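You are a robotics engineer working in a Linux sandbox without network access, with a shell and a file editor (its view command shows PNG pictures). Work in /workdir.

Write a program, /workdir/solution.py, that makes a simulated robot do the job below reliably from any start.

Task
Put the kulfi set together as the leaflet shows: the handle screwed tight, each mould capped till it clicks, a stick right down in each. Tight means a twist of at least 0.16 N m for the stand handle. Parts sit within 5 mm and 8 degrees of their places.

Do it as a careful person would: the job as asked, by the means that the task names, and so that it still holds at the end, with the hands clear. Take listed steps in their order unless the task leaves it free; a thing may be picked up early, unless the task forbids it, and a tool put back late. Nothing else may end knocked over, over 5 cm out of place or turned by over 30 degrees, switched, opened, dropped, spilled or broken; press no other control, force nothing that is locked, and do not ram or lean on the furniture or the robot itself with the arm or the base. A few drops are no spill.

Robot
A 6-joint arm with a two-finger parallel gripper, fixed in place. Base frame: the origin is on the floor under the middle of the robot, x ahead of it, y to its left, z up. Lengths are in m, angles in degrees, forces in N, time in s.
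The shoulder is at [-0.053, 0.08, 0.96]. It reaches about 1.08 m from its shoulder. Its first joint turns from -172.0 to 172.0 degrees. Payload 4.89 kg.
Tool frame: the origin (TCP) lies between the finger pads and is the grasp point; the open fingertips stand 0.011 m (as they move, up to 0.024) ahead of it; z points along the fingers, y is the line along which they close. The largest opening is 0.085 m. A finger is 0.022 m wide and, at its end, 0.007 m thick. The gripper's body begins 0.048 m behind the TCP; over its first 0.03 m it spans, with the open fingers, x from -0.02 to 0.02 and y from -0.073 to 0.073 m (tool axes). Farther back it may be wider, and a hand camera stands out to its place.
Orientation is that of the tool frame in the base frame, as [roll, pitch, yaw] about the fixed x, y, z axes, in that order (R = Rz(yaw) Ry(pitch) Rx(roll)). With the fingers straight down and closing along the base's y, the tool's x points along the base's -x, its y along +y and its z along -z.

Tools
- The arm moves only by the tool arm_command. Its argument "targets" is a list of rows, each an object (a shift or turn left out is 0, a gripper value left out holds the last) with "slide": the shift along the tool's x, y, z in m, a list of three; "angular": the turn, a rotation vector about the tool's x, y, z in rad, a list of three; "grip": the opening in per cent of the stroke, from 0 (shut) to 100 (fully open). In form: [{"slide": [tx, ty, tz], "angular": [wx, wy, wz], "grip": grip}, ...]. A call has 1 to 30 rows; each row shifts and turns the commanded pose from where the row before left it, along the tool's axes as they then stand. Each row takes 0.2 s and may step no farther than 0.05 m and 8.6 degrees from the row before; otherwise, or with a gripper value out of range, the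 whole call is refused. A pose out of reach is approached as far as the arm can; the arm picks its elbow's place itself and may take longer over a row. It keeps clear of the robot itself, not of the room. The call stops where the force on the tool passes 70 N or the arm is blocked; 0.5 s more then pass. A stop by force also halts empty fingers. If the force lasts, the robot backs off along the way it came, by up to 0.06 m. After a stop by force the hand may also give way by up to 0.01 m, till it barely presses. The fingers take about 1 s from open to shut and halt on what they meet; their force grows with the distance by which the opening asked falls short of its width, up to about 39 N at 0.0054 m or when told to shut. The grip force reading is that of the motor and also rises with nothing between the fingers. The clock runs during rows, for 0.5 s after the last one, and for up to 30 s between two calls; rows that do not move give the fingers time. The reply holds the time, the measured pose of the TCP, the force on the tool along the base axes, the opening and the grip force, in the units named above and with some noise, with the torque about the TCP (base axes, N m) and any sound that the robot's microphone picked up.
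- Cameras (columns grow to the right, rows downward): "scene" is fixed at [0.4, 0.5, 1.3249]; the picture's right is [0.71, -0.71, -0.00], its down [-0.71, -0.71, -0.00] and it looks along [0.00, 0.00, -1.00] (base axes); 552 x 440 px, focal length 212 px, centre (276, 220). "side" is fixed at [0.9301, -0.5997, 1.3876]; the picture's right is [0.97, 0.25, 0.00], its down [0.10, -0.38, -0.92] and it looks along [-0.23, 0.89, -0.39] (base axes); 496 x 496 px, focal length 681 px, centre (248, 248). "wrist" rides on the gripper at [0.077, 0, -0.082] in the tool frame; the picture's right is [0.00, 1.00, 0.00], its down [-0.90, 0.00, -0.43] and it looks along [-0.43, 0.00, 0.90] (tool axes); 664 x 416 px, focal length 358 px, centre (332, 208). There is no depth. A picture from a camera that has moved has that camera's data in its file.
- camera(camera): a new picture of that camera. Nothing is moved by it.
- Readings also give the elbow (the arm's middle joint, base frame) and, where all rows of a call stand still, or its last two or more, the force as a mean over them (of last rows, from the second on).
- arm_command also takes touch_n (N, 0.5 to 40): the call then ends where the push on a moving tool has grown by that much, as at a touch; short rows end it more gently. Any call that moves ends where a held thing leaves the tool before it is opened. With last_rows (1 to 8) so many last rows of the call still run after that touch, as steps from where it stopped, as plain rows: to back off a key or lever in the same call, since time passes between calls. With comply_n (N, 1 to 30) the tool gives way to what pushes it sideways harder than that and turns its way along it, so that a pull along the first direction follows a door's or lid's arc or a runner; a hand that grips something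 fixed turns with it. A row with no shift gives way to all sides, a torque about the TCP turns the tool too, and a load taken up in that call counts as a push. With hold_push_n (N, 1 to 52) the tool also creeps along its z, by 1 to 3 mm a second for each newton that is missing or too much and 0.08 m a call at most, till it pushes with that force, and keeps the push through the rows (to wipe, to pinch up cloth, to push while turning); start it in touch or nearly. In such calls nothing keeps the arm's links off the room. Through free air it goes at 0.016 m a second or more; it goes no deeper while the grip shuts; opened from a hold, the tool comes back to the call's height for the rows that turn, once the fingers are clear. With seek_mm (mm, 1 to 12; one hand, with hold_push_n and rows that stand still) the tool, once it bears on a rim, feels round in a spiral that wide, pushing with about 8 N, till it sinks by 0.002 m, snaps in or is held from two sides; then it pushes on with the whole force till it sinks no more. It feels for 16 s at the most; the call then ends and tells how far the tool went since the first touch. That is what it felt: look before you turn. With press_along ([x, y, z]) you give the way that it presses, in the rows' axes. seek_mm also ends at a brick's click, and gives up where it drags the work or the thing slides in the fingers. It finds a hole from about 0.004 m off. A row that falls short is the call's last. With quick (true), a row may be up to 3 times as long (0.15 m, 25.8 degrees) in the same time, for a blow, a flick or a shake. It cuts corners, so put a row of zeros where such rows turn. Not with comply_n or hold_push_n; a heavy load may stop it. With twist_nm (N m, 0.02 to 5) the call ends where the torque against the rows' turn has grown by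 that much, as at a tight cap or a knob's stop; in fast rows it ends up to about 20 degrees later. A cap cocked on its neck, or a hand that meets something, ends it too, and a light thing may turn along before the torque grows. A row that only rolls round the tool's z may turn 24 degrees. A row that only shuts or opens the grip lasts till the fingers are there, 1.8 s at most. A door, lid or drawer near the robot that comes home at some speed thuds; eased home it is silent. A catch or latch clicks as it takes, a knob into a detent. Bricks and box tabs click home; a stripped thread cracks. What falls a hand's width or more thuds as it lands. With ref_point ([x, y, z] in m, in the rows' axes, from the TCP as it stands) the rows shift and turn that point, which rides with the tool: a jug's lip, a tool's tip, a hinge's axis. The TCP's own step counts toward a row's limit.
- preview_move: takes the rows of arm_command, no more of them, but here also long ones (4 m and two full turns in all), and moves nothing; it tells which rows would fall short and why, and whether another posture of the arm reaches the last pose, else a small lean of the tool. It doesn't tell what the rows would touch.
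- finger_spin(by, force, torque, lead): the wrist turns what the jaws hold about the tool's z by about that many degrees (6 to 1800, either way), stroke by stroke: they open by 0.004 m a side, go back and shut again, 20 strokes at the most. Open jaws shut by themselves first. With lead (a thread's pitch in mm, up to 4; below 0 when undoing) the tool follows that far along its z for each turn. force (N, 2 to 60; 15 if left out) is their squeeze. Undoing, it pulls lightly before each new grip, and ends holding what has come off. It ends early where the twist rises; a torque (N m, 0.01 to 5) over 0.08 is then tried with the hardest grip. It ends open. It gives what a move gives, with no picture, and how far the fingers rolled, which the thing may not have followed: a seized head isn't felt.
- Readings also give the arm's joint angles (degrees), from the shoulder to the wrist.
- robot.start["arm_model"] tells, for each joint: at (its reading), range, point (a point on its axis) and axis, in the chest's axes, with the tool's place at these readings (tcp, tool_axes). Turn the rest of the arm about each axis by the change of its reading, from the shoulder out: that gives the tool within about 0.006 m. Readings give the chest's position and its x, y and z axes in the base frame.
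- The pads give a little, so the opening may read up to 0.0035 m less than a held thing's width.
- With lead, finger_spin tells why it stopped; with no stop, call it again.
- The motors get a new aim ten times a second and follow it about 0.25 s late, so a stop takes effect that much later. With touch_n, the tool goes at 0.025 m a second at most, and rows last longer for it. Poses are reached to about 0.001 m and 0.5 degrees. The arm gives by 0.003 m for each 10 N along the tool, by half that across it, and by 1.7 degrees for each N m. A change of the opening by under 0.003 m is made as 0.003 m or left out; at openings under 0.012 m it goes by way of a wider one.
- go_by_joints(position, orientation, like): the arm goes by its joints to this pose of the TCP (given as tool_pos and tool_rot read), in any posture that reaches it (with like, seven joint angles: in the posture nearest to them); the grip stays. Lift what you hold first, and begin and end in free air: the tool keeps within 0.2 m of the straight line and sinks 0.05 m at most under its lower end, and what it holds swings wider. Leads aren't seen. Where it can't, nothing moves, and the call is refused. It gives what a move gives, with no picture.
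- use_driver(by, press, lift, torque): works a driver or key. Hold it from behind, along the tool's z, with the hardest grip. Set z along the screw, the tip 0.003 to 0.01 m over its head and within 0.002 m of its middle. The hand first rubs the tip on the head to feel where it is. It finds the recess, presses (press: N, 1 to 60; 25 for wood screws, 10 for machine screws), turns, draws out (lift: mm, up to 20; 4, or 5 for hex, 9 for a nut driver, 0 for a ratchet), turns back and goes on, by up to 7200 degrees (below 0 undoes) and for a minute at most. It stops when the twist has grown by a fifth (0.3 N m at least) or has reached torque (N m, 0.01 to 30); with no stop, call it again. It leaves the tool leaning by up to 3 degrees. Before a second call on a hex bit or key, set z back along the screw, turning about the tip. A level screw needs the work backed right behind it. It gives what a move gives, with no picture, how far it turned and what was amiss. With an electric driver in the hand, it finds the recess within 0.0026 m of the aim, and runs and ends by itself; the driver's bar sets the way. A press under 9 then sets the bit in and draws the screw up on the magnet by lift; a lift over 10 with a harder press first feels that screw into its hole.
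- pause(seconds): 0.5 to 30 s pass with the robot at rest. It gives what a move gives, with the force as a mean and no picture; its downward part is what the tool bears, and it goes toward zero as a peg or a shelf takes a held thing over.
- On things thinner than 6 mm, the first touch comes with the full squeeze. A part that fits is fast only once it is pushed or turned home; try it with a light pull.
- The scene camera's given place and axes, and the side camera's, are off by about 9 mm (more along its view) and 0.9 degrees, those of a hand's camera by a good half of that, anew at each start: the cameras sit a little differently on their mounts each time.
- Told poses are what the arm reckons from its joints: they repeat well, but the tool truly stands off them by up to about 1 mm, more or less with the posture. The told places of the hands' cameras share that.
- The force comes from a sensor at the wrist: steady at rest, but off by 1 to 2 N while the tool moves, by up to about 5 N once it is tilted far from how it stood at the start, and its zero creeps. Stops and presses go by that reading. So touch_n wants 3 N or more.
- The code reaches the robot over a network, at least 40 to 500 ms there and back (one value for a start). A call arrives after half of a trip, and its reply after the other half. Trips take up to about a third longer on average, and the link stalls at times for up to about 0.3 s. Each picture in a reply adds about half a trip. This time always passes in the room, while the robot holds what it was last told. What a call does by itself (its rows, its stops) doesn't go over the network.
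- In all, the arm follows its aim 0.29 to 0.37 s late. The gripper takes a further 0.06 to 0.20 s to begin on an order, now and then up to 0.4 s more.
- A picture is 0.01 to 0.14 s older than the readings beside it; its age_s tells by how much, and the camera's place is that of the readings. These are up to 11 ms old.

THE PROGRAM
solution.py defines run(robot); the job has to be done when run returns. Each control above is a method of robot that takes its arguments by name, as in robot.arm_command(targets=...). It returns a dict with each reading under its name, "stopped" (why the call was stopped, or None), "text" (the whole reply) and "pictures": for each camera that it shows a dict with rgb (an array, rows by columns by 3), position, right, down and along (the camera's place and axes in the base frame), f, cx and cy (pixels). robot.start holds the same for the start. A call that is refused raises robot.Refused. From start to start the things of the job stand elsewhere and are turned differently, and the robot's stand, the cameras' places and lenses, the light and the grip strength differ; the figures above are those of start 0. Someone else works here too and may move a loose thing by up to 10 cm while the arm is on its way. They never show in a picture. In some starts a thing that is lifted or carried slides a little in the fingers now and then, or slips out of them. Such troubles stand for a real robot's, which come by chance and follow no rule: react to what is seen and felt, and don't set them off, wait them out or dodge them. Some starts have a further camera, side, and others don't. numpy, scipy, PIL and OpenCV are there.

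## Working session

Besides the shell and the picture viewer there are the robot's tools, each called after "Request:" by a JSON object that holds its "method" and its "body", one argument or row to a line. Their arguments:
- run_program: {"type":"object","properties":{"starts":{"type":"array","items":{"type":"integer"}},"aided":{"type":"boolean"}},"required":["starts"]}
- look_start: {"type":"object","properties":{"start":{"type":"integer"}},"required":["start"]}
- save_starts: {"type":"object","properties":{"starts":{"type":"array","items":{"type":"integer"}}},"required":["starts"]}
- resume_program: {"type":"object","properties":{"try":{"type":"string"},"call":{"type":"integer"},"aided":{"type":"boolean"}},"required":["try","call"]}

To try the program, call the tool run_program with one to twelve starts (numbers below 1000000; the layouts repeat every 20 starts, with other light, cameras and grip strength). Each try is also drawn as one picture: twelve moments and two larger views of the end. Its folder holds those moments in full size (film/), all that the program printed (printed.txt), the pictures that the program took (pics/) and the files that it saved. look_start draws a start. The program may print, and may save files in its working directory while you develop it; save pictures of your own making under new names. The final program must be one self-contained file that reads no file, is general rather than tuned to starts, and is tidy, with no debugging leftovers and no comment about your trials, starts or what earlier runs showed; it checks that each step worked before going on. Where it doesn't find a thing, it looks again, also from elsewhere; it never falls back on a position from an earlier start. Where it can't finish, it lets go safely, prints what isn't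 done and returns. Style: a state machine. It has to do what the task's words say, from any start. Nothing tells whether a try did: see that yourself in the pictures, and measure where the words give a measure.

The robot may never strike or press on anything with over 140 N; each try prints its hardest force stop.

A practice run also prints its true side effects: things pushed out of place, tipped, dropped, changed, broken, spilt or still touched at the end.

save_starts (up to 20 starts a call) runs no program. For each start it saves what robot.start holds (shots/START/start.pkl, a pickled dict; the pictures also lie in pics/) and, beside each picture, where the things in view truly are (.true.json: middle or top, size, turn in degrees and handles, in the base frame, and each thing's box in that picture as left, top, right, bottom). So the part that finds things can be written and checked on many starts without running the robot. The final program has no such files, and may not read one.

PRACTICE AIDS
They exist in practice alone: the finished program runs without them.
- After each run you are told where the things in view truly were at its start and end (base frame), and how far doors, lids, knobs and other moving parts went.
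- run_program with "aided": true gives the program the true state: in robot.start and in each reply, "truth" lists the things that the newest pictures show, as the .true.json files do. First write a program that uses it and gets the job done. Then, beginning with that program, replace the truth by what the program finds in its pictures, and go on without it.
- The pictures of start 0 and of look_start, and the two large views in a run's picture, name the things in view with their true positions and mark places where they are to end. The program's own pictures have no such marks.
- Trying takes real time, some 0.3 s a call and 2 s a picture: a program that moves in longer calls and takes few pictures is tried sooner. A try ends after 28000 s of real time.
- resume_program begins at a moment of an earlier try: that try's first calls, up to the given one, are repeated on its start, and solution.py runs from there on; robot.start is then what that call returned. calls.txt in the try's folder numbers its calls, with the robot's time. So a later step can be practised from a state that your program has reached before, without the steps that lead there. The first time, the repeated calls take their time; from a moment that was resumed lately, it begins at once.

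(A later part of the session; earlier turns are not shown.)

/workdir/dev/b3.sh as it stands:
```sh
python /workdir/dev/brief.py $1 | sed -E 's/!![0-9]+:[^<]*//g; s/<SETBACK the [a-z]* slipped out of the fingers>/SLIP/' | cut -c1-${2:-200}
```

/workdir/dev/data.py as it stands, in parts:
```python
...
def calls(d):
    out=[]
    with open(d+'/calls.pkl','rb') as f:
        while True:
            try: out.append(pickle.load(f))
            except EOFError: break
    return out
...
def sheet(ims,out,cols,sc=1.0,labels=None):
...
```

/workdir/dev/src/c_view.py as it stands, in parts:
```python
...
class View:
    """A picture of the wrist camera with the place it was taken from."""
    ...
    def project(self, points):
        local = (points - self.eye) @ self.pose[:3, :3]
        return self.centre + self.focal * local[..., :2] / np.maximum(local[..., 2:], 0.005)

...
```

Request:
{"method": "run_program", "body": {
  "starts": [323,330,332,339,334]
}}

```text
start 323: the program ran to its end; ended at 1096 s after 554 calls; force stops 0; side effects: none; picture: runs/026_start323/film.png
truly, at the start (base frame, m): kulfi stand middle [0.416, 0.702, 0.796], turned -163.0 degrees; mould plate middle [0.049, 0.947, 0.783], turned 25.0 degrees; kulfi mould middle [0.644, 0.408, 0.805], turned -102.0 degrees; bamboo stick middle [0.17, 0.781, 0.83], turned -48.0 degrees; kulfi mould middle [0.666, 0.472, 0.805], turned -41.0 degrees; bamboo stick middle [0.199, 0.808, 0.83], turned -48.0 degrees; kulfi mould middle [0.715, 0.54, 0.805], turned 2.0 degrees; bamboo stick middle [0.229, 0.834, 0.83], turned -48.0 degrees; kulfi mould middle [0.676, 0.326, 0.805], turned 9.0 degrees; bamboo stick middle [0.195, 0.753, 0.83], turned -48.0 degrees; kulfi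 mould middle [0.776, 0.363, 0.776], turned 57.0 degrees; bamboo stick middle [0.225, 0.779, 0.83], turned -48.0 degrees; kulfi mould middle [0.769, 0.478, 0.805], turned -41.0 degrees; bamboo stick middle [0.254, 0.806, 0.83], turned -48.0 degrees; stand handle middle [0.315, 0.904, 0.778], turned -49.0 degrees; mould cap middle [0.507, 0.515, 0.779], turned -41.0 degrees
truly, at the end (base frame, m): kulfi stand middle [0.416, 0.702, 0.796], turned -163.0 degrees; mould plate middle [0.416, 0.703, 0.811], turned -44.0 degrees; kulfi mould middle [0.353, 0.683, 0.804], turned -168.0 degrees; bamboo stick middle [0.17, 0.781, 0.83], turned -48.0 degrees; kulfi mould middle [0.432, 0.767, 0.804], turned -37.0 degrees; bamboo stick middle [0.199, 0.808, 0.83], turned -48.0 degrees; kulfi mould middle [0.479, 0.72, 0.804], turned 122.0 degrees; bamboo stick middle [0.229, 0.834, 0.83], turned -48.0 degrees; kulfi mould middle [0.4, 0.64, 0.804], turned 178.0 degrees; bamboo stick middle [0.195, 0.753, 0.83], turned -48.0 degrees; kulfi mould middle [0.838, 0.309, 0.797], turned 1.0 degrees; bamboo stick middle [0.225, 0.779, 0.83], turned -48.0 degrees; kulfi mould middle [0.464, 0.658, 0.804], turned 128.0 degrees; bamboo stick middle [0.254, 0.806, 0.83], turned -48.0 degrees; stand handle middle [0.416, 0.702, 0.87], turned -43.0 degrees; mould cap middle [0.507, 0.515, 0.779], turned -41.0 degrees
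mould: the mould slipped out of the fingers
mould: the mould slipped out of the fingers
mould: the mould slipped out of the fingers
mould: the mould slipped out of the fingers
mould: the fingers met something on the way to the mould
mould: the mould slipped out of the fingers
Not done: mould, cap, stick

start 330: the program ran to its end; ended at 671 s after 317 calls; force stops 0; side effects: none; picture: runs/026_start330/film.png
truly, at the start (base frame, m): kulfi stand middle [0.474, 0.617, 0.796], turned 109.0 degrees; mould plate middle [0.123, 0.888, 0.787], turned -154.0 degrees; kulfi mould middle [0.652, 0.299, 0.805], turned -48.0 degrees; bamboo stick middle [0.184, 0.694, 0.83], turned -44.0 degrees; kulfi mould middle [0.705, 0.347, 0.805], turned -48.0 degrees; bamboo stick middle [0.212, 0.723, 0.83], turned -44.0 degrees; kulfi mould middle [0.759, 0.396, 0.805], turned -48.0 degrees; bamboo stick middle [0.24, 0.751, 0.83], turned -44.0 degrees; kulfi mould middle [0.721, 0.232, 0.805], turned 114.0 degrees; bamboo stick middle [0.211, 0.667, 0.83], turned -44.0 degrees; kulfi mould middle [0.755, 0.292, 0.805], turned -48.0 degrees; bamboo stick middle [0.239, 0.696, 0.83], turned -44.0 degrees; kulfi mould middle [0.83, 0.352, 0.805], turned 173.0 degrees; bamboo stick middle [0.267, 0.724, 0.83], turned -44.0 degrees; stand handle middle [0.354, 0.777, 0.778], turned -42.0 degrees; mould cap middle [0.553, 0.409, 0.779], turned -48.0 degrees
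truly, at the end (base frame, m): kulfi stand middle [0.474, 0.617, 0.796], turned 109.0 degrees; mould plate middle [0.474, 0.618, 0.811], turned 109.0 degrees; kulfi mould middle [0.453, 0.68, 0.804], turned -95.0 degrees; bamboo stick middle [0.184, 0.694, 0.83], turned -44.0 degrees; kulfi mould middle [0.496, 0.556, 0.804], turned -47.0 degrees; bamboo stick middle [0.212, 0.723, 0.83], turned -44.0 degrees; kulfi mould middle [0.517, 0.667, 0.804], turned -160.0 degrees; bamboo stick middle [0.24, 0.751, 0.83], turned -44.0 degrees; kulfi mould middle [0.431, 0.568, 0.804], turned 156.0 degrees; bamboo stick middle [0.211, 0.667, 0.83], turned -44.0 degrees; kulfi mould middle [0.539, 0.605, 0.804], turned -18.0 degrees; bamboo stick middle [0.239, 0.696, 0.83], turned -44.0 degrees; kulfi mould middle [0.409, 0.63, 0.804], turned -162.0 degrees; bamboo stick middle [0.267, 0.725, 0.83], turned -44.0 degrees; stand handle middle [0.474, 0.617, 0.87], turned -156.0 degrees; mould cap middle [0.553, 0.409, 0.779], turned -48.0 degrees
mould: the mould slipped out of the fingers
mould: the mould is not where it was
mould: the mould slipped out of the fingers
mould: the mould slipped out of the fingers
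mould: the mould slipped out of the fingers
mould: the mould slipped out of the fingers
Not done: cap, stick

start 332: the program ran to its end; ended at 1196 s after 556 calls; force stops 0; side effects: kulfi mould0 on the floor; picture: runs/026_start332/film.png
truly, at the start (base frame, m): kulfi stand middle [0.421, 0.739, 0.796], turned 45.0 degrees; mould plate middle [0.073, 0.944, 0.786], turned 167.0 degrees; kulfi mould middle [0.581, 0.362, 0.805], turned 31.0 degrees; bamboo stick middle [0.177, 0.79, 0.83], turned -47.0 degrees; kulfi mould middle [0.641, 0.448, 0.805], turned -45.0 degrees; bamboo stick middle [0.206, 0.817, 0.83], turned -47.0 degrees; kulfi mould middle [0.703, 0.522, 0.805], turned 39.0 degrees; bamboo stick middle [0.236, 0.844, 0.83], turned -47.0 degrees; kulfi mould middle [0.683, 0.275, 0.776], turned 34.0 degrees; bamboo stick middle [0.203, 0.762, 0.83], turned -47.0 degrees; kulfi mould middle [0.765, 0.36, 0.776], turned -156.0 degrees; bamboo stick middle [0.232, 0.789, 0.83], turned -47.0 degrees; kulfi mould middle [0.759, 0.478, 0.805], turned -53.0 degrees; bamboo stick middle [0.261, 0.816, 0.83], turned -47.0 degrees; stand handle middle [0.273, 0.9, 0.781], turned -76.0 degrees; mould cap middle [0.468, 0.485, 0.779], turned -110.0 degrees
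truly, at the end (base frame, m): kulfi stand middle [0.421, 0.739, 0.796], turned 45.0 degrees; mould plate middle [0.421, 0.739, 0.811], turned 105.0 degrees; kulfi mould middle [0.413, 0.47, 0.017], turned 132.0 degrees; bamboo stick middle [0.177, 0.79, 0.83], turned -47.0 degrees; kulfi mould middle [0.405, 0.803, 0.804], turned -5.0 degrees; bamboo stick middle [0.206, 0.817, 0.83], turned -47.0 degrees; kulfi mould middle [0.468, 0.786, 0.804], turned -61.0 degrees; bamboo stick middle [0.236, 0.844, 0.83], turned -47.0 degrees; kulfi mould middle [0.376, 0.694, 0.804], turned -168.0 degrees; bamboo stick middle [0.203, 0.762, 0.83], turned -47.0 degrees; kulfi mould middle [0.439, 0.677, 0.804], turned 169.0 degrees; bamboo stick middle [0.232, 0.789, 0.83], turned -47.0 degrees; kulfi mould middle [0.486, 0.723, 0.804], turned 28.0 degrees; bamboo stick middle [0.261, 0.816, 0.83], turned -47.0 degrees; stand handle middle [0.421, 0.739, 0.87], turned -54.0 degrees; mould cap middle [0.468, 0.485, 0.779], turned -110.0 degrees
mould: the mould slipped out of the fingers
mould: the mould slipped out of the fingers
mould: the mould slipped out of the fingers
mould: the mould slipped out of the fingers
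mould: the mould slipped out of the fingers
Not done: mould, cap, stick

start 339: the program ran to its end; ended at 1011 s after 405 calls; force stops 0; side effects: none; picture: runs/026_start339/film.png
truly, at the start (base frame, m): kulfi stand middle [0.451, 0.592, 0.796], turned 41.0 degrees; mould plate middle [0.165, 0.876, 0.781], turned 47.0 degrees; kulfi mould middle [0.616, 0.259, 0.805], turned -57.0 degrees; bamboo stick middle [0.249, 0.648, 0.83], turned -43.0 degrees; kulfi mould middle [0.678, 0.337, 0.805], turned -52.0 degrees; bamboo stick middle [0.277, 0.677, 0.83], turned -43.0 degrees; kulfi mould middle [0.734, 0.382, 0.805], turned -52.0 degrees; bamboo stick middle [0.304, 0.707, 0.83], turned -43.0 degrees; kulfi mould middle [0.673, 0.206, 0.805], turned -59.0 degrees; bamboo stick middle [0.277, 0.622, 0.83], turned -43.0 degrees; kulfi mould middle [0.723, 0.257, 0.805], turned -140.0 degrees; bamboo stick middle [0.305, 0.651, 0.83], turned -43.0 degrees; kulfi mould middle [0.797, 0.322, 0.805], turned 80.0 degrees; bamboo stick middle [0.332, 0.68, 0.83], turned -43.0 degrees; stand handle middle [0.344, 0.801, 0.778], turned 169.0 degrees; mould cap middle [0.483, 0.403, 0.777], turned -146.0 degrees
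truly, at the end (base frame, m): kulfi stand middle [0.451, 0.592, 0.796], turned 41.0 degrees; mould plate middle [0.452, 0.592, 0.811], turned -19.0 degrees; kulfi mould middle [0.44, 0.657, 0.804], turned -106.0 degrees; bamboo stick middle [0.249, 0.648, 0.83], turned -43.0 degrees; kulfi mould middle [0.465, 0.528, 0.804], turned 80.0 degrees; bamboo stick middle [0.277, 0.677, 0.83], turned -43.0 degrees; kulfi mould middle [0.501, 0.636, 0.804], turned -23.0 degrees; bamboo stick middle [0.304, 0.707, 0.83], turned -43.0 degrees; kulfi mould middle [0.389, 0.615, 0.804], turned -112.0 degrees; bamboo stick middle [0.277, 0.622, 0.83], turned -43.0 degrees; kulfi mould middle [0.402, 0.55, 0.804], turned 165.0 degrees; bamboo stick middle [0.305, 0.651, 0.83], turned -43.0 degrees; kulfi mould middle [0.514, 0.57, 0.804], turned 179.0 degrees; bamboo stick middle [0.332, 0.68, 0.83], turned -43.0 degrees; stand handle middle [0.451, 0.592, 0.87], turned -60.0 degrees; mould cap middle [0.483, 0.403, 0.777], turned -146.0 degrees
mould: the mould slipped out of the fingers
mould: the mould slipped out of the fingers
mould: the mould slipped out of the fingers
mould: the mould slipped out of the fingers
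mould: the mould slipped out of the fingers
Not done: cap, stick

start 334: the program ran to its end; ended at 583 s after 277 calls; force stops 0; side effects: kulfi handle on the floor; picture: runs/026_start334/film.png
truly, at the start (base frame, m): kulfi stand middle [0.412, 0.625, 0.796], turned 64.0 degrees; mould plate middle [0.157, 0.905, 0.787], turned -114.0 degrees; kulfi mould middle [0.604, 0.338, 0.805], turned -44.0 degrees; bamboo stick middle [0.198, 0.706, 0.83], turned -48.0 degrees; kulfi mould middle [0.654, 0.39, 0.805], turned -44.0 degrees; bamboo stick middle [0.227, 0.733, 0.83], turned -48.0 degrees; kulfi mould middle [0.703, 0.442, 0.805], turned -44.0 degrees; bamboo stick middle [0.257, 0.759, 0.83], turned -48.0 degrees; kulfi mould middle [0.635, 0.284, 0.805], turned 62.0 degrees; bamboo stick middle [0.223, 0.678, 0.83], turned -48.0 degrees; kulfi mould middle [0.707, 0.339, 0.805], turned -44.0 degrees; bamboo stick middle [0.253, 0.704, 0.83], turned -48.0 degrees; kulfi mould middle [0.757, 0.391, 0.805], turned -44.0 degrees; bamboo stick middle [0.283, 0.731, 0.83], turned -48.0 degrees; stand handle middle [0.295, 0.815, 0.781], turned 60.0 degrees; mould cap middle [0.472, 0.453, 0.779], turned 101.0 degrees
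truly, at the end (base frame, m): kulfi stand middle [0.414, 0.624, 0.796], turned 64.0 degrees; mould plate middle [0.414, 0.625, 0.811], turned -176.0 degrees; kulfi mould middle [0.604, 0.338, 0.805], turned -44.0 degrees; bamboo stick middle [0.198, 0.706, 0.83], turned -48.0 degrees; kulfi mould middle [0.654, 0.39, 0.805], turned -44.0 degrees; bamboo stick middle [0.227, 0.733, 0.83], turned -48.0 degrees; kulfi mould middle [0.703, 0.442, 0.805], turned -44.0 degrees; bamboo stick middle [0.257, 0.759, 0.83], turned -48.0 degrees; kulfi mould middle [0.635, 0.284, 0.805], turned 62.0 degrees; bamboo stick middle [0.223, 0.678, 0.83], turned -48.0 degrees; kulfi mould middle [0.707, 0.339, 0.805], turned -44.0 degrees; bamboo stick middle [0.253, 0.704, 0.83], turned -48.0 degrees; kulfi mould middle [0.757, 0.391, 0.805], turned -44.0 degrees; bamboo stick middle [0.283, 0.731, 0.83], turned -48.0 degrees; stand handle middle [-0.508, 0.214, 0.013], turned 38.0 degrees; mould cap middle [0.472, 0.453, 0.779], turned 101.0 degrees
handle: the handle is not where it was
handle: the handle is not where it was
Not done: handle, tighten, mould, cap, stick
```

```bash
cd /workdir/dev; python brief.py 026 | cut -c1-260 | sed -n '/334/,$p' | head -40; ls /workdir/runs/026_start334 | head -30
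```

```text
== 026_start334
0 SURVEY h0.7595 [stand 1:26] pl4/4 [plate 1:32] [handle 1:9@88] [mould 6:30,28,27,27,26,25] [cap 6:21,19,19,19,19,18] [stick 6:23,22,21,19,15,15]
44 PLATE c1.3 s0 w32 p5 t5>5 pl72 pl71 H62 st84 L0.1 pl67
61 HANDLE ha43/4 c7.1 s0 w10 p85 t18>85 ha40 ha41 H52 ? L0.6 ha21/2 !!86:266, 1.0286] j6 70.6 F [0.8, 0.0, 0.6] Mz 0.0 g 0.0211 0.0 t 190.7  thud, thud, thud, thud ha19/4 <SETBACK the handle is not where it was>
91 RECOVER ha20/6 ha20/6 [handle 1:0@89]
98 HANDLE ha24/10 c3.5 s0 w10 p75 t14>75 ha18/3 <SETBACK the handle is not where it was>
108 RECOVER ha14/6 [handle 1:] ha14/6 [handle^ 1:]
115 SURVEY ha17/2 [handle 1:] ha17/2 [handle^ 1:] [handle 1:] [handle^ 1:] [handle 1:] [handle^ 1:] [handle 1:] [handle^ 1:]
193 SURVEY ha17/5 [handle 1:] ha17/5 [handle^ 1:] [handle 1:] [handle^ 1:] [handle 1:] [handle^ 1:] [handle 1:] [handle^ 1:] [handle 1:] [handle^ 1:]
== 026_start339
0 SURVEY h0.7593 [stand 1:25] pl3/6 [plate 1:31] [handle 1:18@82,1@87] [mould 6:30,28,28,27,27,27] [cap 6:25,19,19,18,17,16] [stick 6:23,20,20,19,18,17]
44 PLATE pl71 c1.2 s0 w32 p5 t4>5 pl70 pl66 H66 st49 L0.2 pl69
66 HANDLE ha44 c3.4 s0 w10 p70 t12>70 ha51 ha51 H43 pl71 L-0.5 ha48
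88 TIGHTEN ha60 ha60 pl72 ha58/3 <sunk 0.005243275012939974 True>
103 MOULD c0.9 s2 w42 p10 t10>10 mo78 mo71 <DROP mould 0.76 0.046> <SETBACK the mould slipped out of the fingers>
115 RECOVER ca16/3 ca59/6 mo21/3 [mould 1:18@84] [cap 1:23]
123 MOULD mo54 c1.0 s2 w42 p15 t15>15 mo86 mo66 H73 pl65 L-0.2 mo81
143 MOULD mo56 c10.5 sN w30 p85 t1>1 mo52 mo52 H52 L0.5 mo81 [mould 1:21@84]
171 MOULD mo60 c2.6 s5 w42 p35 t49>35 mo50 mo54 <DROP mould 0.87 0.106> !!186: [0.8398, 0.1272, 0.8904] j6 69.4 F [-2.7, -2.0, -0.9] Mz -0.31 g 0.0487 0.0 t 534.5  thud <SETBACK the mould slipped out of the fingers>
188 RECOVER [mould 1:] [mould^ 1:]
196 MOULD c0.9 s3 w42 p5 t5>5 mo84 mo77 H75 pl68 L0.5 mo84
213 MOULD c0.9 s1 w42 p5 t5>5 mo79 mo75 <DROP mould 0.78 0.046> <SETBACK the mould slipped out of the fingers>
225 RECOVER mo14 [mould 2:15@84] mo14 [mould^ 1:]
234 MOULD mo54 c2.6 s5 w42 p35 t49>35 mo53 mo55 H79 pl70 L0.0 mo79
254 MOULD c0.9 s1 w42 p5 t5>5 mo79 mo72 <DROP mould 0.25 0.024> <SETBACK the mould slipped out of the fingers>
265 RECOVER mo15 [mould 2:32] mo15 [mould^ 1:]
273 MOULD c0.9 s1 w42 p10 t10>10 mo78 mo78 H75 pl65 L0.3 mo83
289 MOULD c1.9 s4 w42 p0 t0>0 mo76 mo71 <DROP mould 0.67 0.123> !!298:d 1  [0.6726, 0.2058, 0.9727] j6 0.7 F [-0.8, 0.2, -0.3] Mz 0.0 g 0.0499 0.0 t 774.9  thud <SETBACK the mould slipped out of the fingers>
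300 RECOVER [mould 2:15@84] [mould^ 1:]
307 MOULD mo56 c3.7 s4 w42 p35 t49>35 mo53 mo57 H78 pl55 L0.5 mo81
328 SURVEY mo21 [mould 1:9@84]
380 MOULD mo52 c3.7 s0 w42 p35 t48>35 mo53 mo53 H79 pl57 L0.3 mo81
calls.pkl
calls.txt
film
film.png
log.txt
pics
printed.txt
solution.py
state108.z
state115.z
state193.z
state44.z
state61.z
state91.z
state98.z
```

View /workdir/runs/026_start334/film.png

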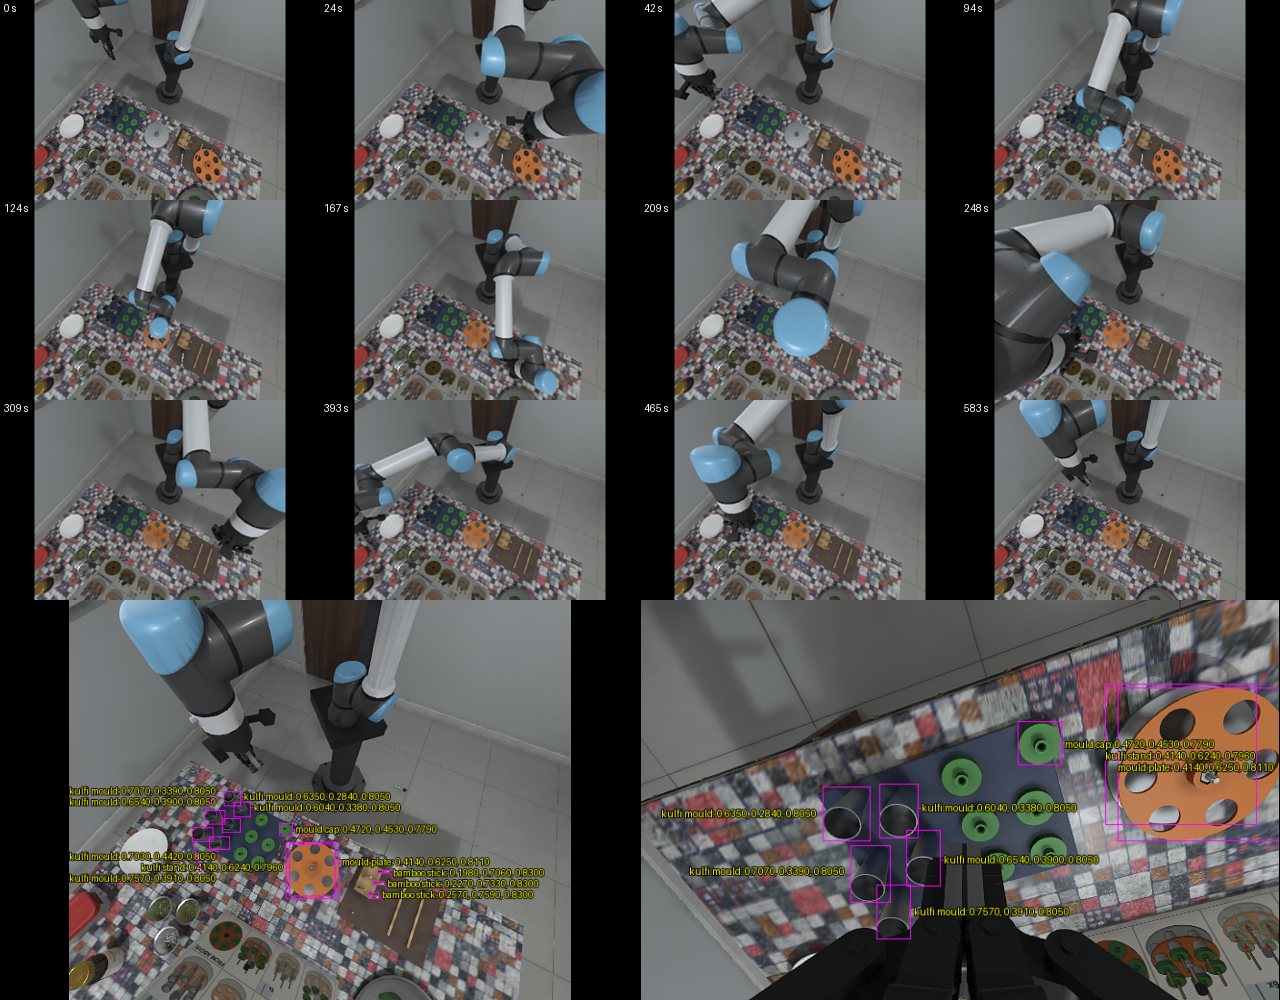

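```bash
cd /workdir/runs/026_start334; awk '/STATE HANDLE/{f=1} f' log.txt | head -70 | cut -c1-260; cat /workdir/dev/mv.py
```

```text
   # STATE HANDLE
62 arm_command 2  [0.4068, 0.6217, 0.9051] j6 28.8 F [0.1, 0.5, 0.1] Mz -0.02 g 0.0419 0.0 t 129.7  
63 arm_command 7  [0.2988, 0.8156, 0.9047] j6 59.5 F [0.4, 0.3, -0.3] Mz 0.0 g 0.0419 0.1 t 132.1  
64 camera 
65 arm_command 2  [0.2991, 0.8154, 0.9048] j6 59.5 F [0.5, 0.2, 0.1] Mz 0.0 g 0.0419 0.2 t 134.1  
66 arm_command 16  [0.2923, 0.8189, 0.9053] j6 -59.7 F [0.0, 0.5, 0.2] Mz 0.01 g 0.0419 0.0 t 138.2  
67 camera 
   # refit handle None 2 0.43358088873255096 [-3.343  1.445  0.402] [ 0.531 -1.474 -0.012]
   # way handle [0.291 0.817 0.781] cost 7.087296451058748 slot 0 width 0.0096 pitch 85.0 tilts [18.04299579324205, 85.0]
68 arm_command 10  [0.2805, 0.8355, 0.9054] j6 11.1 F [-0.3, 1.0, 0.2] Mz -0.06 g 0.0419 0.1 t 158.2  
69 arm_command 1  [0.2805, 0.8355, 0.9054] j6 11.1 F [0.0, 1.0, 0.5] Mz -0.06 g 0.0188 0.1 t 159.7  
70 arm_command 4  [0.2803, 0.8352, 0.8411] j6 11.1 F [-0.7, -0.3, 0.4] Mz 0.02 g 0.0188 0.0 t 161.5  
71 camera 
   # refit handle None 1 0.4002234328347815 [-0.389  0.006  0.328] [ 0.14   0.386 -0.008]
72 arm_command 10 {'touch_n': 4} [0.2924, 0.8303, 0.7974] j6 10.9 F [-0.4, 0.5, 0.5] Mz -0.03 g 0.0188 0.1 t 165.1  
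   # reached handle [ 0.559  0.649 -0.421]
73 camera 
   # refit handle None 1 0.4058946574440955 [ 0.52  -0.    -0.283] [ 0.203 -0.214 -0.011]
74 arm_command 1  [0.2924, 0.8303, 0.7975] j6 10.9 F [-0.2, 0.7, 0.9] Mz -0.02 g 0.0109 29.6 t 167.2  
75 arm_command 4  [0.2922, 0.8301, 0.8325] j6 10.9 F [-0.6, 0.8, -0.7] Mz -0.06 g 0.0109 30.5 t 168.9  
76 arm_command 4  [0.2921, 0.8298, 0.9364] j6 10.9 F [-0.4, 0.2, -1.6] Mz -0.03 g 0.0109 30.3 t 170.9  
77 arm_command 17  [0.4297, 0.6178, 0.9368] j6 7.0 F [0.3, 1.6, -1.9] Mz 0.28 g 0.0109 29.7 t 175.2  
78 arm_command 3  [0.4295, 0.6181, 0.8911] j6 6.8 F [1.3, 1.7, -1.5] Mz 0.33 g 0.0109 29.3 t 176.8  
79 camera 
   # held handle [0.515 0.516 0.514 0.517] [-0.048 -0.051  0.227] [ 0.051  0.074 -0.004]
   # refit plate 0 1 None [0. 0. 0.] [0. 0. 0.]
   # offer [0. 0. 0.]
80 arm_command 2  [0.4296, 0.6178, 0.8776] j6 6.8 F [0.7, 2.0, -1.7] Mz 0.35 g 0.0109 30.0 t 178.8  
81 arm_command 6 {'touch_n': 5.0} [0.4293, 0.618, 0.8643] j6 6.6 F [0.9, 2.6, 0.3] Mz 0.33 g 0.0109 29.8 t 180.7 stopped in row 5: the force on the tool changed by as much as was asked; the commanded pose now lies on the ro 
   # lowered handle 5.0 True [-0.654  0.093  0.589]
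82 arm_command 1  [0.4302, 0.6178, 0.8644] j6 6.6 F [0.2, 1.6, -0.7] Mz 0.27 g 0.0211 0.1 t 182.2  
83 arm_command 4  [0.4305, 0.6182, 0.9095] j6 6.6 F [0.7, 1.9, -1.9] Mz 0.33 g 0.0211 0.6 t 184.7  
84 camera 
   # refit handle 0 1 0.20573411797081767 [-2.333  0.858  0.097] [ 0.02   0.047 -0.   ]
85 arm_command 4  [0.4295, 0.618, 1.0285] j6 7.1 F [0.8, 2.3, -2.3] Mz 0.4 g 0.0211 0.7 t 187.1  
86 arm_command 13  [0.4081, 0.6266, 1.0286] j6 70.6 F [0.8, 0.0, 0.6] Mz 0.0 g 0.0211 0.0 t 190.7  thud, thud, thud, thud
87 camera 
88 arm_command 10  [0.4092, 0.6201, 1.0287] j6 0.0 F [0.3, 0.9, 0.3] Mz 0.0 g 0.0211 0.1 t 194.3  
89 camera 
90 arm_command 10  [0.4152, 0.6192, 1.0286] j6 -70.2 F [-0.3, 0.9, 0.2] Mz 0.0 g 0.0211 0.1 t 198.0  
91 camera 
   # refit handle 0 3 0.1886259042589817 [-4.224 -1.479  0.241] [ 0.035 -0.019  0.   ]
   # SETBACK the handle is not where it was
   # STATE RECOVER
92 arm_command 3  [0.4241, 0.6051, 1.0756] j6 -71.4 F [0.6, 0.6, 0.1] Mz 0.01 g 0.0211 0.1 t 200.2  
93 camera 
94 arm_command 10  [0.398, 0.6076, 1.0763] j6 0.1 F [0.6, 0.3, 0.2] Mz -0.01 g 0.0211 0.0 t 203.9  
95 camera 
96 arm_command 10  [0.3915, 0.6316, 1.0759] j6 71.6 F [0.7, 0.0, 0.5] Mz 0.0 g 0.0211 0.1 t 207.5  
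97 arm_command 2  [0.3915, 0.6316, 1.0759] j6 71.5 F [0.6, -0.5, 0.2] Mz 0.0 g 0.0211 0.0 t 208.9  
98 camera 
   # refit plate 0 3 0.8232443053245411 [ 1.923 -0.283  0.46 ] [-0.02   0.029  0.548]
   # refit handle 0 3 0.19909697365096538 [-6.197 -1.388 -0.862] [ 0.024  0.016 -0.   ]
   # refit cap None 3 0.6839188333157316 [ 0.278 -0.303 -0.065] [-1.331 -1.058  0.02 ]
   # refit cap None 3 0.647449020121419 [ 0.31  -0.363  0.111] [-1.196 -1.106  0.025]
   # refit cap None 3 0.679453677828767 [ 0.246 -0.197  0.059] [-1.783 -1.252  0.023]
   # refit stick None 3 0.5724886193546522 [ 0.412 -0.273  0.396] [0.1   0.012 0.001]
   # refit handle 0 3 0.19812775089532614 [-6.126 -1.422 -0.913] [-0.011 -0.012  0.   ]
   # search handle 1 [(0.0, 89, array([0.569, 0.616, 0.77 ]))]
   # STATE HANDLE
99 arm_command 6  [0.5735, 0.6147, 1.0749] j6 59.6 F [-0.3, -0.2, 0.5] Mz 0.01 g 0.0211 0.0 t 213.6  
100 arm_command 7  [0.5726, 0.6146, 0.8952] j6 59.7 F [0.1, 0.2, 0.6] Mz 0.02 g 0.0211 0.0 t 215.9  
101 camera 
102 arm_command 2  [0.5727, 0.6146, 0.8953] j6 59.7 F [0.5, -0.1, 0.4] Mz 0.02 g 0.0211 0.1 t 218.0  
103 arm_command 16  [0.5674, 0.6202, 0.8955] j6 -59.7 F [0.5, 0.1, 0.5] Mz 0.0 g 0.0211 0.2 t 222.1  
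104 camera 
   # refit handle None 2 0.23817228593225107 [ 3.172  2.36  -9.42 ] [ 0.045 -4.819  0.02 ]
   # way handle [0.569 0.616 0.77 ] cost 3.4777005600859825 slot 0 width 0.0096 pitch 75.0 tilts [13.62668974205824, 75.0]
105 arm_command 9  [0.5573, 0.605, 0.8956] j6 -3.9 F [0.2, 1.1, -0.1] Mz -0.02 g 0.0211 0.0 t 226.2  
106 arm_command 1  [0.5573, 0.6051, 0.8957] j6 -4.0 F [0.0, 1.3, -0.4] Mz -0.03 g 0.0182 0.1 t 228.1  
"pictures of several runs: mv.py '[(run,[calls])]' cols scale"
from lib import *
ims=[];ns=[]
for run,want in eval(sys.argv[1]):
    d=glob.glob(f'/workdir/runs/{run}*')[0]; C=calls(d); cams=[n for n,c in enumerate(C) if c[0]=='camera']
    for n in want:
        n=min(cams,key=lambda c:abs(c-n)); ims.append(cv2.imdecode(C[n][2]['picture']['rgb'],cv2.IMREAD_COLOR)); ns.append(f'{run[-3:]}:{n}')
sheet(ims,'/workdir/v/s.png',int(sys.argv[2]),float(sys.argv[3]),ns)
```

```bash
cd /workdir/dev; python mv.py "[('026_start334',[79,84,87,89])]" 2 1.2; python tt.py 026_start334 handle 2>&1 | head -40; cat tt.py
```

```text
"when did things move: tt.py run name"
from lib import *
C=calls(glob.glob('/workdir/runs/'+sys.argv[1]+'*')[0]); seen=[]
for n,c in enumerate(C):
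    for t in c[2].get('truth') or []:
        if sys.argv[2] in t['name'] and not any(norm(np.array(t['centre'])-s)<0.003 for s in seen):
            seen.append(np.array(t['centre'])); print(n,c[0],t['name'],t['centre'],t.get('size'))
```

View /workdir/v/s.png

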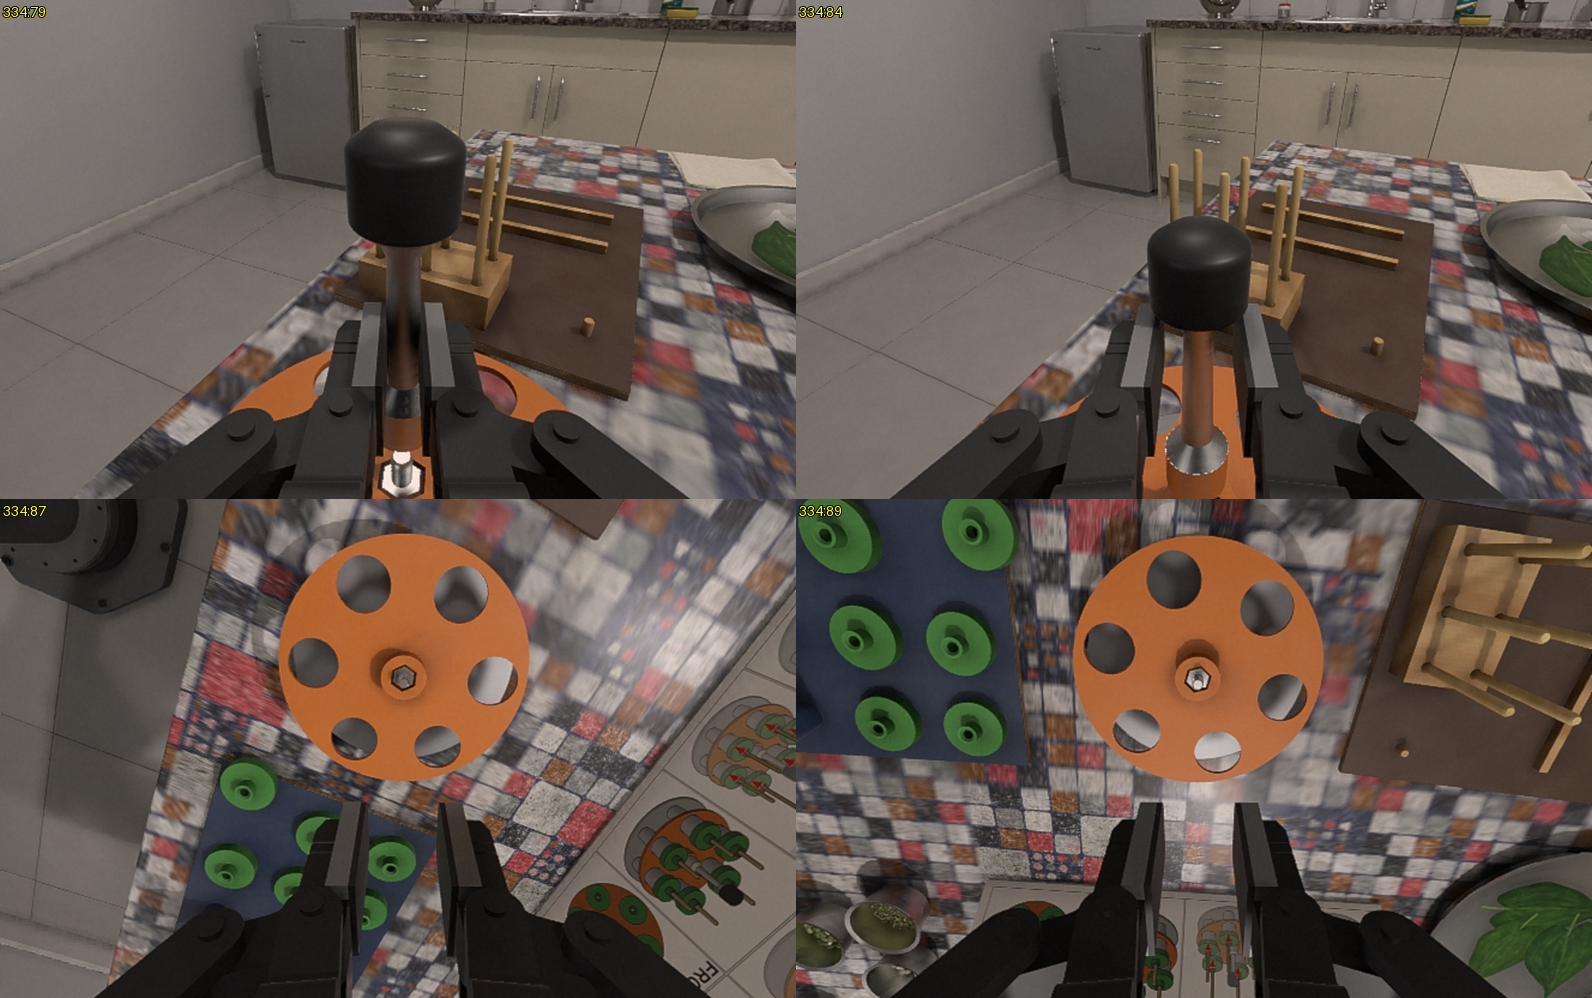

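```bash
cd /workdir/dev; python brief.py 026 | sed -E 's/!![0-9]+:[^<]*//g; s/<SETBACK the [a-z]* slipped out of the fingers>/SLIP/' | cut -c1-220 | sed -n '1,/== 026_start330/p' | tail -28; cat ch.py; grep -n "way_out" src/*
```

```text
== 026_start323
0 SURVEY h0.7652 [stand 1:22] pl3/4 [plate 1:23] [handle 1:11@83] [mould 6:18,16,16,16,15,8@84] [cap 6:14,14,13,13,11,10] [stick 6:18,18,17,17,14,11]
45 PLATE pl61/2 c1.9 s0 w32 p20 t13>20 pl71 pl66 H65 st61/2 L-0.3 pl65
68 HANDLE ha41/3 c3.6 s0 w28 p60 t22>60 ha43/2 ha50 H54 pl67/4 L-1.9 ha53
90 TIGHTEN ha58/4 ha59 pl61/3 ha48/3 <sunk 0.005228006317158251 True>
104 MOULD mo46/2 c3.2 s5 w42 p55 t29>55 mo49 mo43 <DROP mould 0.8 0.107> SLIP
121 RECOVER [mould 1:] [mould^ 1:]
130 MOULD c1.2 s2 w42 p0 t0>0 mo76 mo77 H76 pl64 L0.4 mo73
146 MOULD c0.9 s1 w42 p5 t5>5 mo77 mo77 <DROP mould 0.51 0.035> SLIP
158 RECOVER mo70/2 mo23/4 mo14 mo13 [mould 2:26] mo23/4 mo14 mo13 [mould^ 1:]
167 MOULD c1.0 s1 w42 p10 t10>10 mo75 mo74 H80 pl61 L-0.1 mo77
183 MOULD c0.9 s3 w42 p5 t5>5 mo79 mo79 <DROP mould 1.04 0.178> SLIP
195 RECOVER mo17 [mould 2:6@85] mo17 [mould^ 1:]
202 MOULD mo45 c3.1 s4 w42 p60 t24>60 mo64/2 mo63 H75 pl52/5 L-1.3 mo77
223 MOULD c1.9 s3 w42 p30 t30>30 mo71/2 mo61 <DROP mould 1.0 0.145> SLIP
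235 RECOVER mo14 [mould 2:8@89] mo14 [mould^ 1:]
244 MOULD mo52/3 c3.0 s0 w42 p35 t56>35 mo51/3 R51 <SETBACK the fingers met something on the way to the mould>
255 RECOVER mo14 [mould 2:12@91] mo14 [mould^ 1:]
264 MOULD mo50 c3.3 s0 w42 p65 t26>65 mo57/2 mo54 H60 pl37/5 L4.5 mo25/2 mo70/5
293 MOULD c1.9 s3 w42 p30 t30>30 mo73/3 mo68 <DROP mould 1.18 0.179> SLIP
305 RECOVER pl58/2 mo33/3 [mould 2:9@83] mo33/3 [mould^ 1:]
314 MOULD mo47 c3.3 s5 w42 p55 t29>55 mo48/2 mo50 H60 pl30/3 L-0.8 mo42 mo70
342 SURVEY pl51/3 ca53/2 mo16 [mould 1:] mo16 [mould^ 1:] [mould 1:] [mould^ 1:] [mould 1:] [mould^ 1:] [mould 1:] [mould^ 1:] [mould 1:] [mould^ 1:]
423 SURVEY mo18/2 [mould 1:] mo18/2 [mould^ 1:] [mould 1:] [mould^ 1:]
478 SURVEY mo15/2 [mould 1:] mo15/2 [mould^ 1:] [mould 1:] [mould^ 1:] [mould 1:] [mould^ 1:] [mould 1:] [mould^ 1:] ? ? [mould 1:] ? [mould^ 1:]
== 026_start330
"offline choose: ch.py '[(run,n,kind)]'"
from lib import *
import types
for run,n,kind in eval(sys.argv[1]):
    W=state_of(run,n); C=calls(glob.glob('/workdir/runs/'+run+'*')[0]); K=Kinematics(pickle.load(open(f'/workdir/shots/{int(run.split("start")[1][:3])%20}/start.pkl','rb')))
    J=Job.__new__(Job); J.world=W; J.kinematics=K; J.tried=collections.Counter(); J.hand=types.SimpleNamespace(planner=lambda *w:Planner(K,W.terrain(*w)))
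    for p in W.loose(kind):
        if p.pose[2,2]>0.99: continue
        t=time.time(); w=J.choose(p)
        if w is None: W.table.clear_round(p,0.035); w=J.choose(p); print("cleared",end=" ")
        print(run,p.middle,round(angle(p.pose[:3,2],UP)),w and (round(w.cost,1),w.slot,'w',w.grip.width,'end tilt',round(angle(w.end[:3,2],UP)),[round(angle((q@w.tool)[:3,2],-UP)) for q in (p.pose,w.end)]),round(time.time()-t),flush=True)
src/g_plan.py:164:    def way_out(self, tool, gap):
src/i_hand.py:77:    def way_out(self, part, tool, gap):
src/i_hand.py:78:        shift = self.planner(part).way_out(tool, gap)
src/i_hand.py:83:        self.arm.move(shifted(self.arm.aim, self.way_out(part, self.arm.aim, self.arm.gap)), 0.02)
src/i_hand.py:152:        out = self.way_out(part, part.pose @ tool, gap)
src/j_job.py:145:            if all(planner.way_out(place @ way.tool, way.grip.width + SLACK) is not None
```

```bash
cd /workdir/dev; cat lib.py | head -60; cat > t48.py <<'E'
"crops of pictures that show a point: t48.py run x,y,z n0 n1"
from lib import *
d=glob.glob('/workdir/runs/'+sys.argv[1]+'*')[0]; C=calls(d); P=np.array(eval(sys.argv[2])); ims=[];ns=[]
for n,c in enumerate(C):
    if c[0]=='camera' and int(sys.argv[3])<=n<=int(sys.argv[4]):
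        p=dict(c[2]['picture']); p['rgb']=cv2.imdecode(p['rgb'],cv2.IMREAD_COLOR); v=View(p,None,None); u=v.project(P)
        if 60<u[0]<600 and 60<u[1]<300: ims.append(p['rgb'][int(u[1])-60:int(u[1])+60,int(u[0])-60:int(u[0])+60]); ns.append(n)
sheet(ims[:12],'/workdir/v/s.png',6,2,ns[:12]); print(ns)
E
python t48.py 026_start323 0.838,0.309,0.797 120 480
```

```text
import sys,glob,pickle,time,os
from data import *
for f in sorted(glob.glob('/workdir/dev/src/*.py')): exec(compile(open(f).read(),f,'exec'))
def rundir(s): return sorted(glob.glob(f'/workdir/runs/*_start{s}'))[-1] if not isinstance(s,str) else '/workdir/runs/'+s
def toolpose(r): return pose(Rotation.from_euler('xyz',r['tool_rot'],degrees=True).as_matrix(),r['tool_pos'])
def load(s,recal=False):
    d=rundir(s); C=calls(d); P=pics(d,C); V=[]
    for p in P:
        v=View(p,toolpose(p['arm']),p['arm']['finger_gap']); v.tag=p['tag']; v.n=p['n']; v.truth=p['truth']; V.append(v)
    f=d+'/cal.pkl'
    if recal or not os.path.exists(f): pickle.dump(calibrate(V,0.76),open(f,'wb'))
    M,h=pickle.load(open(f,'rb'))
    W=white_of([v for v in V if v.tag.startswith('survey')])
    for v in V: v.mount(M); v.develop(W)
    T={}
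    for v in V:
        for t in v.truth or []:
            L=T.setdefault(t['name'],[])
            if not any(np.linalg.norm(np.array(t['centre'])-o['centre'])<0.015 for o in L): L.append(t)
    return V,h,T,M,C[0][2]
def patch(v,c,half,s=4,ex=None,ey=None):
    "picture resampled on a plane through c; s px per mm"
    a=(np.arange(int(2*half*s))+.5)/s-half
    if ex is None: ex,ey=np.array([1.,0,0]),np.array([0,1.,0])
    X=np.asarray(c)+MM*(a[None,:,None]*ex-a[:,None,None]*ey)
    return cv2.remap(v.rgb,v.project(X).astype(np.float32),None,cv2.INTER_CUBIC)

def overlay(v,items,c=None,half=60,zoom=4):
    "crop round c with model edges drawn"
    uv=v.project(np.asarray(c)); hp=half*MM*v.focal/norm(v.eye-c); n=int(half*2*zoom); k=n/(2*hp)
    A=np.array([[k,0,n/2-k*uv[0]],[0,k,n/2-k*uv[1]]]); im=cv2.warpAffine(v.rgb,A,(n,n),flags=cv2.INTER_CUBIC)
    for kind,P in items:
        for cue,p,t in kind.edges(carry(inverse(P),v.eye[None])[0]):
            p=carry(P,p); p=p[v.sees(p)]
            for q in v.project(p)@A[:,:2].T+A[:,2]: cv2.circle(im,(int(q[0]*16),int(q[1]*16)),14,(255,0,255) if cue=='any' else (0,255,255),-1,cv2.LINE_AA,4)
    return im
def mid(kind,P): return carry(P,kind.middle[None])[0]
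NAMES={'stand':'kulfi stand','plate':'mould plate','handle':'stand handle','mould':'kulfi mould','cap':'mould cap','stick':'bamboo stick'}
import builtins
builtins.LOG=lambda *a:None
np.set_printoptions(suppress=True,linewidth=250,precision=3)
KINDS={k.name:k for k in COUNTS}
def world_of(s):
    parts,tb,block,h=pickle.load(open(f'/workdir/v/w{s}.pkl','rb')); W=World(h); W.block=block
    W.parts=[Part(KINDS[n],P,sl) for n,P,sl in parts]
    W.table=Table.__new__(Table); W.table.__dict__=tb; c=Chart.__new__(Chart); c.__dict__=tb['chart']; W.table.chart=c
    return W,Kinematics(pickle.load(open(f'/workdir/shots/{s%20}/start.pkl','rb')))
def run_views(d,recal=False):
    d=sorted(glob.glob(f'/workdir/runs/{d}*'))[0]; C=calls(d); V=[]
    for p in pics(d,C):
        v=View(p,toolpose(p['arm']),p['arm']['finger_gap']); v.n=p['n']; v.truth=p['truth']; v.arm=p['arm']; V.append(v)
    f=d+'/cal.pkl'
    if recal or not os.path.exists(f): pickle.dump(calibrate(V[:18],0.76),open(f,'wb'))
    M,h=pickle.load(open(f,'rb')); W=white_of(V[:18])
    for v in V: v.mount(M); v.develop(W)
    return {v.n:v for v in V},h,C

def state_of(run,n):
    import zlib
    d=sorted(glob.glob(f'/workdir/runs/{run}*'))[0]
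[124, 127, 130, 241, 258, 261, 296, 359, 367, 388, 435, 438, 446, 465, 467]
```

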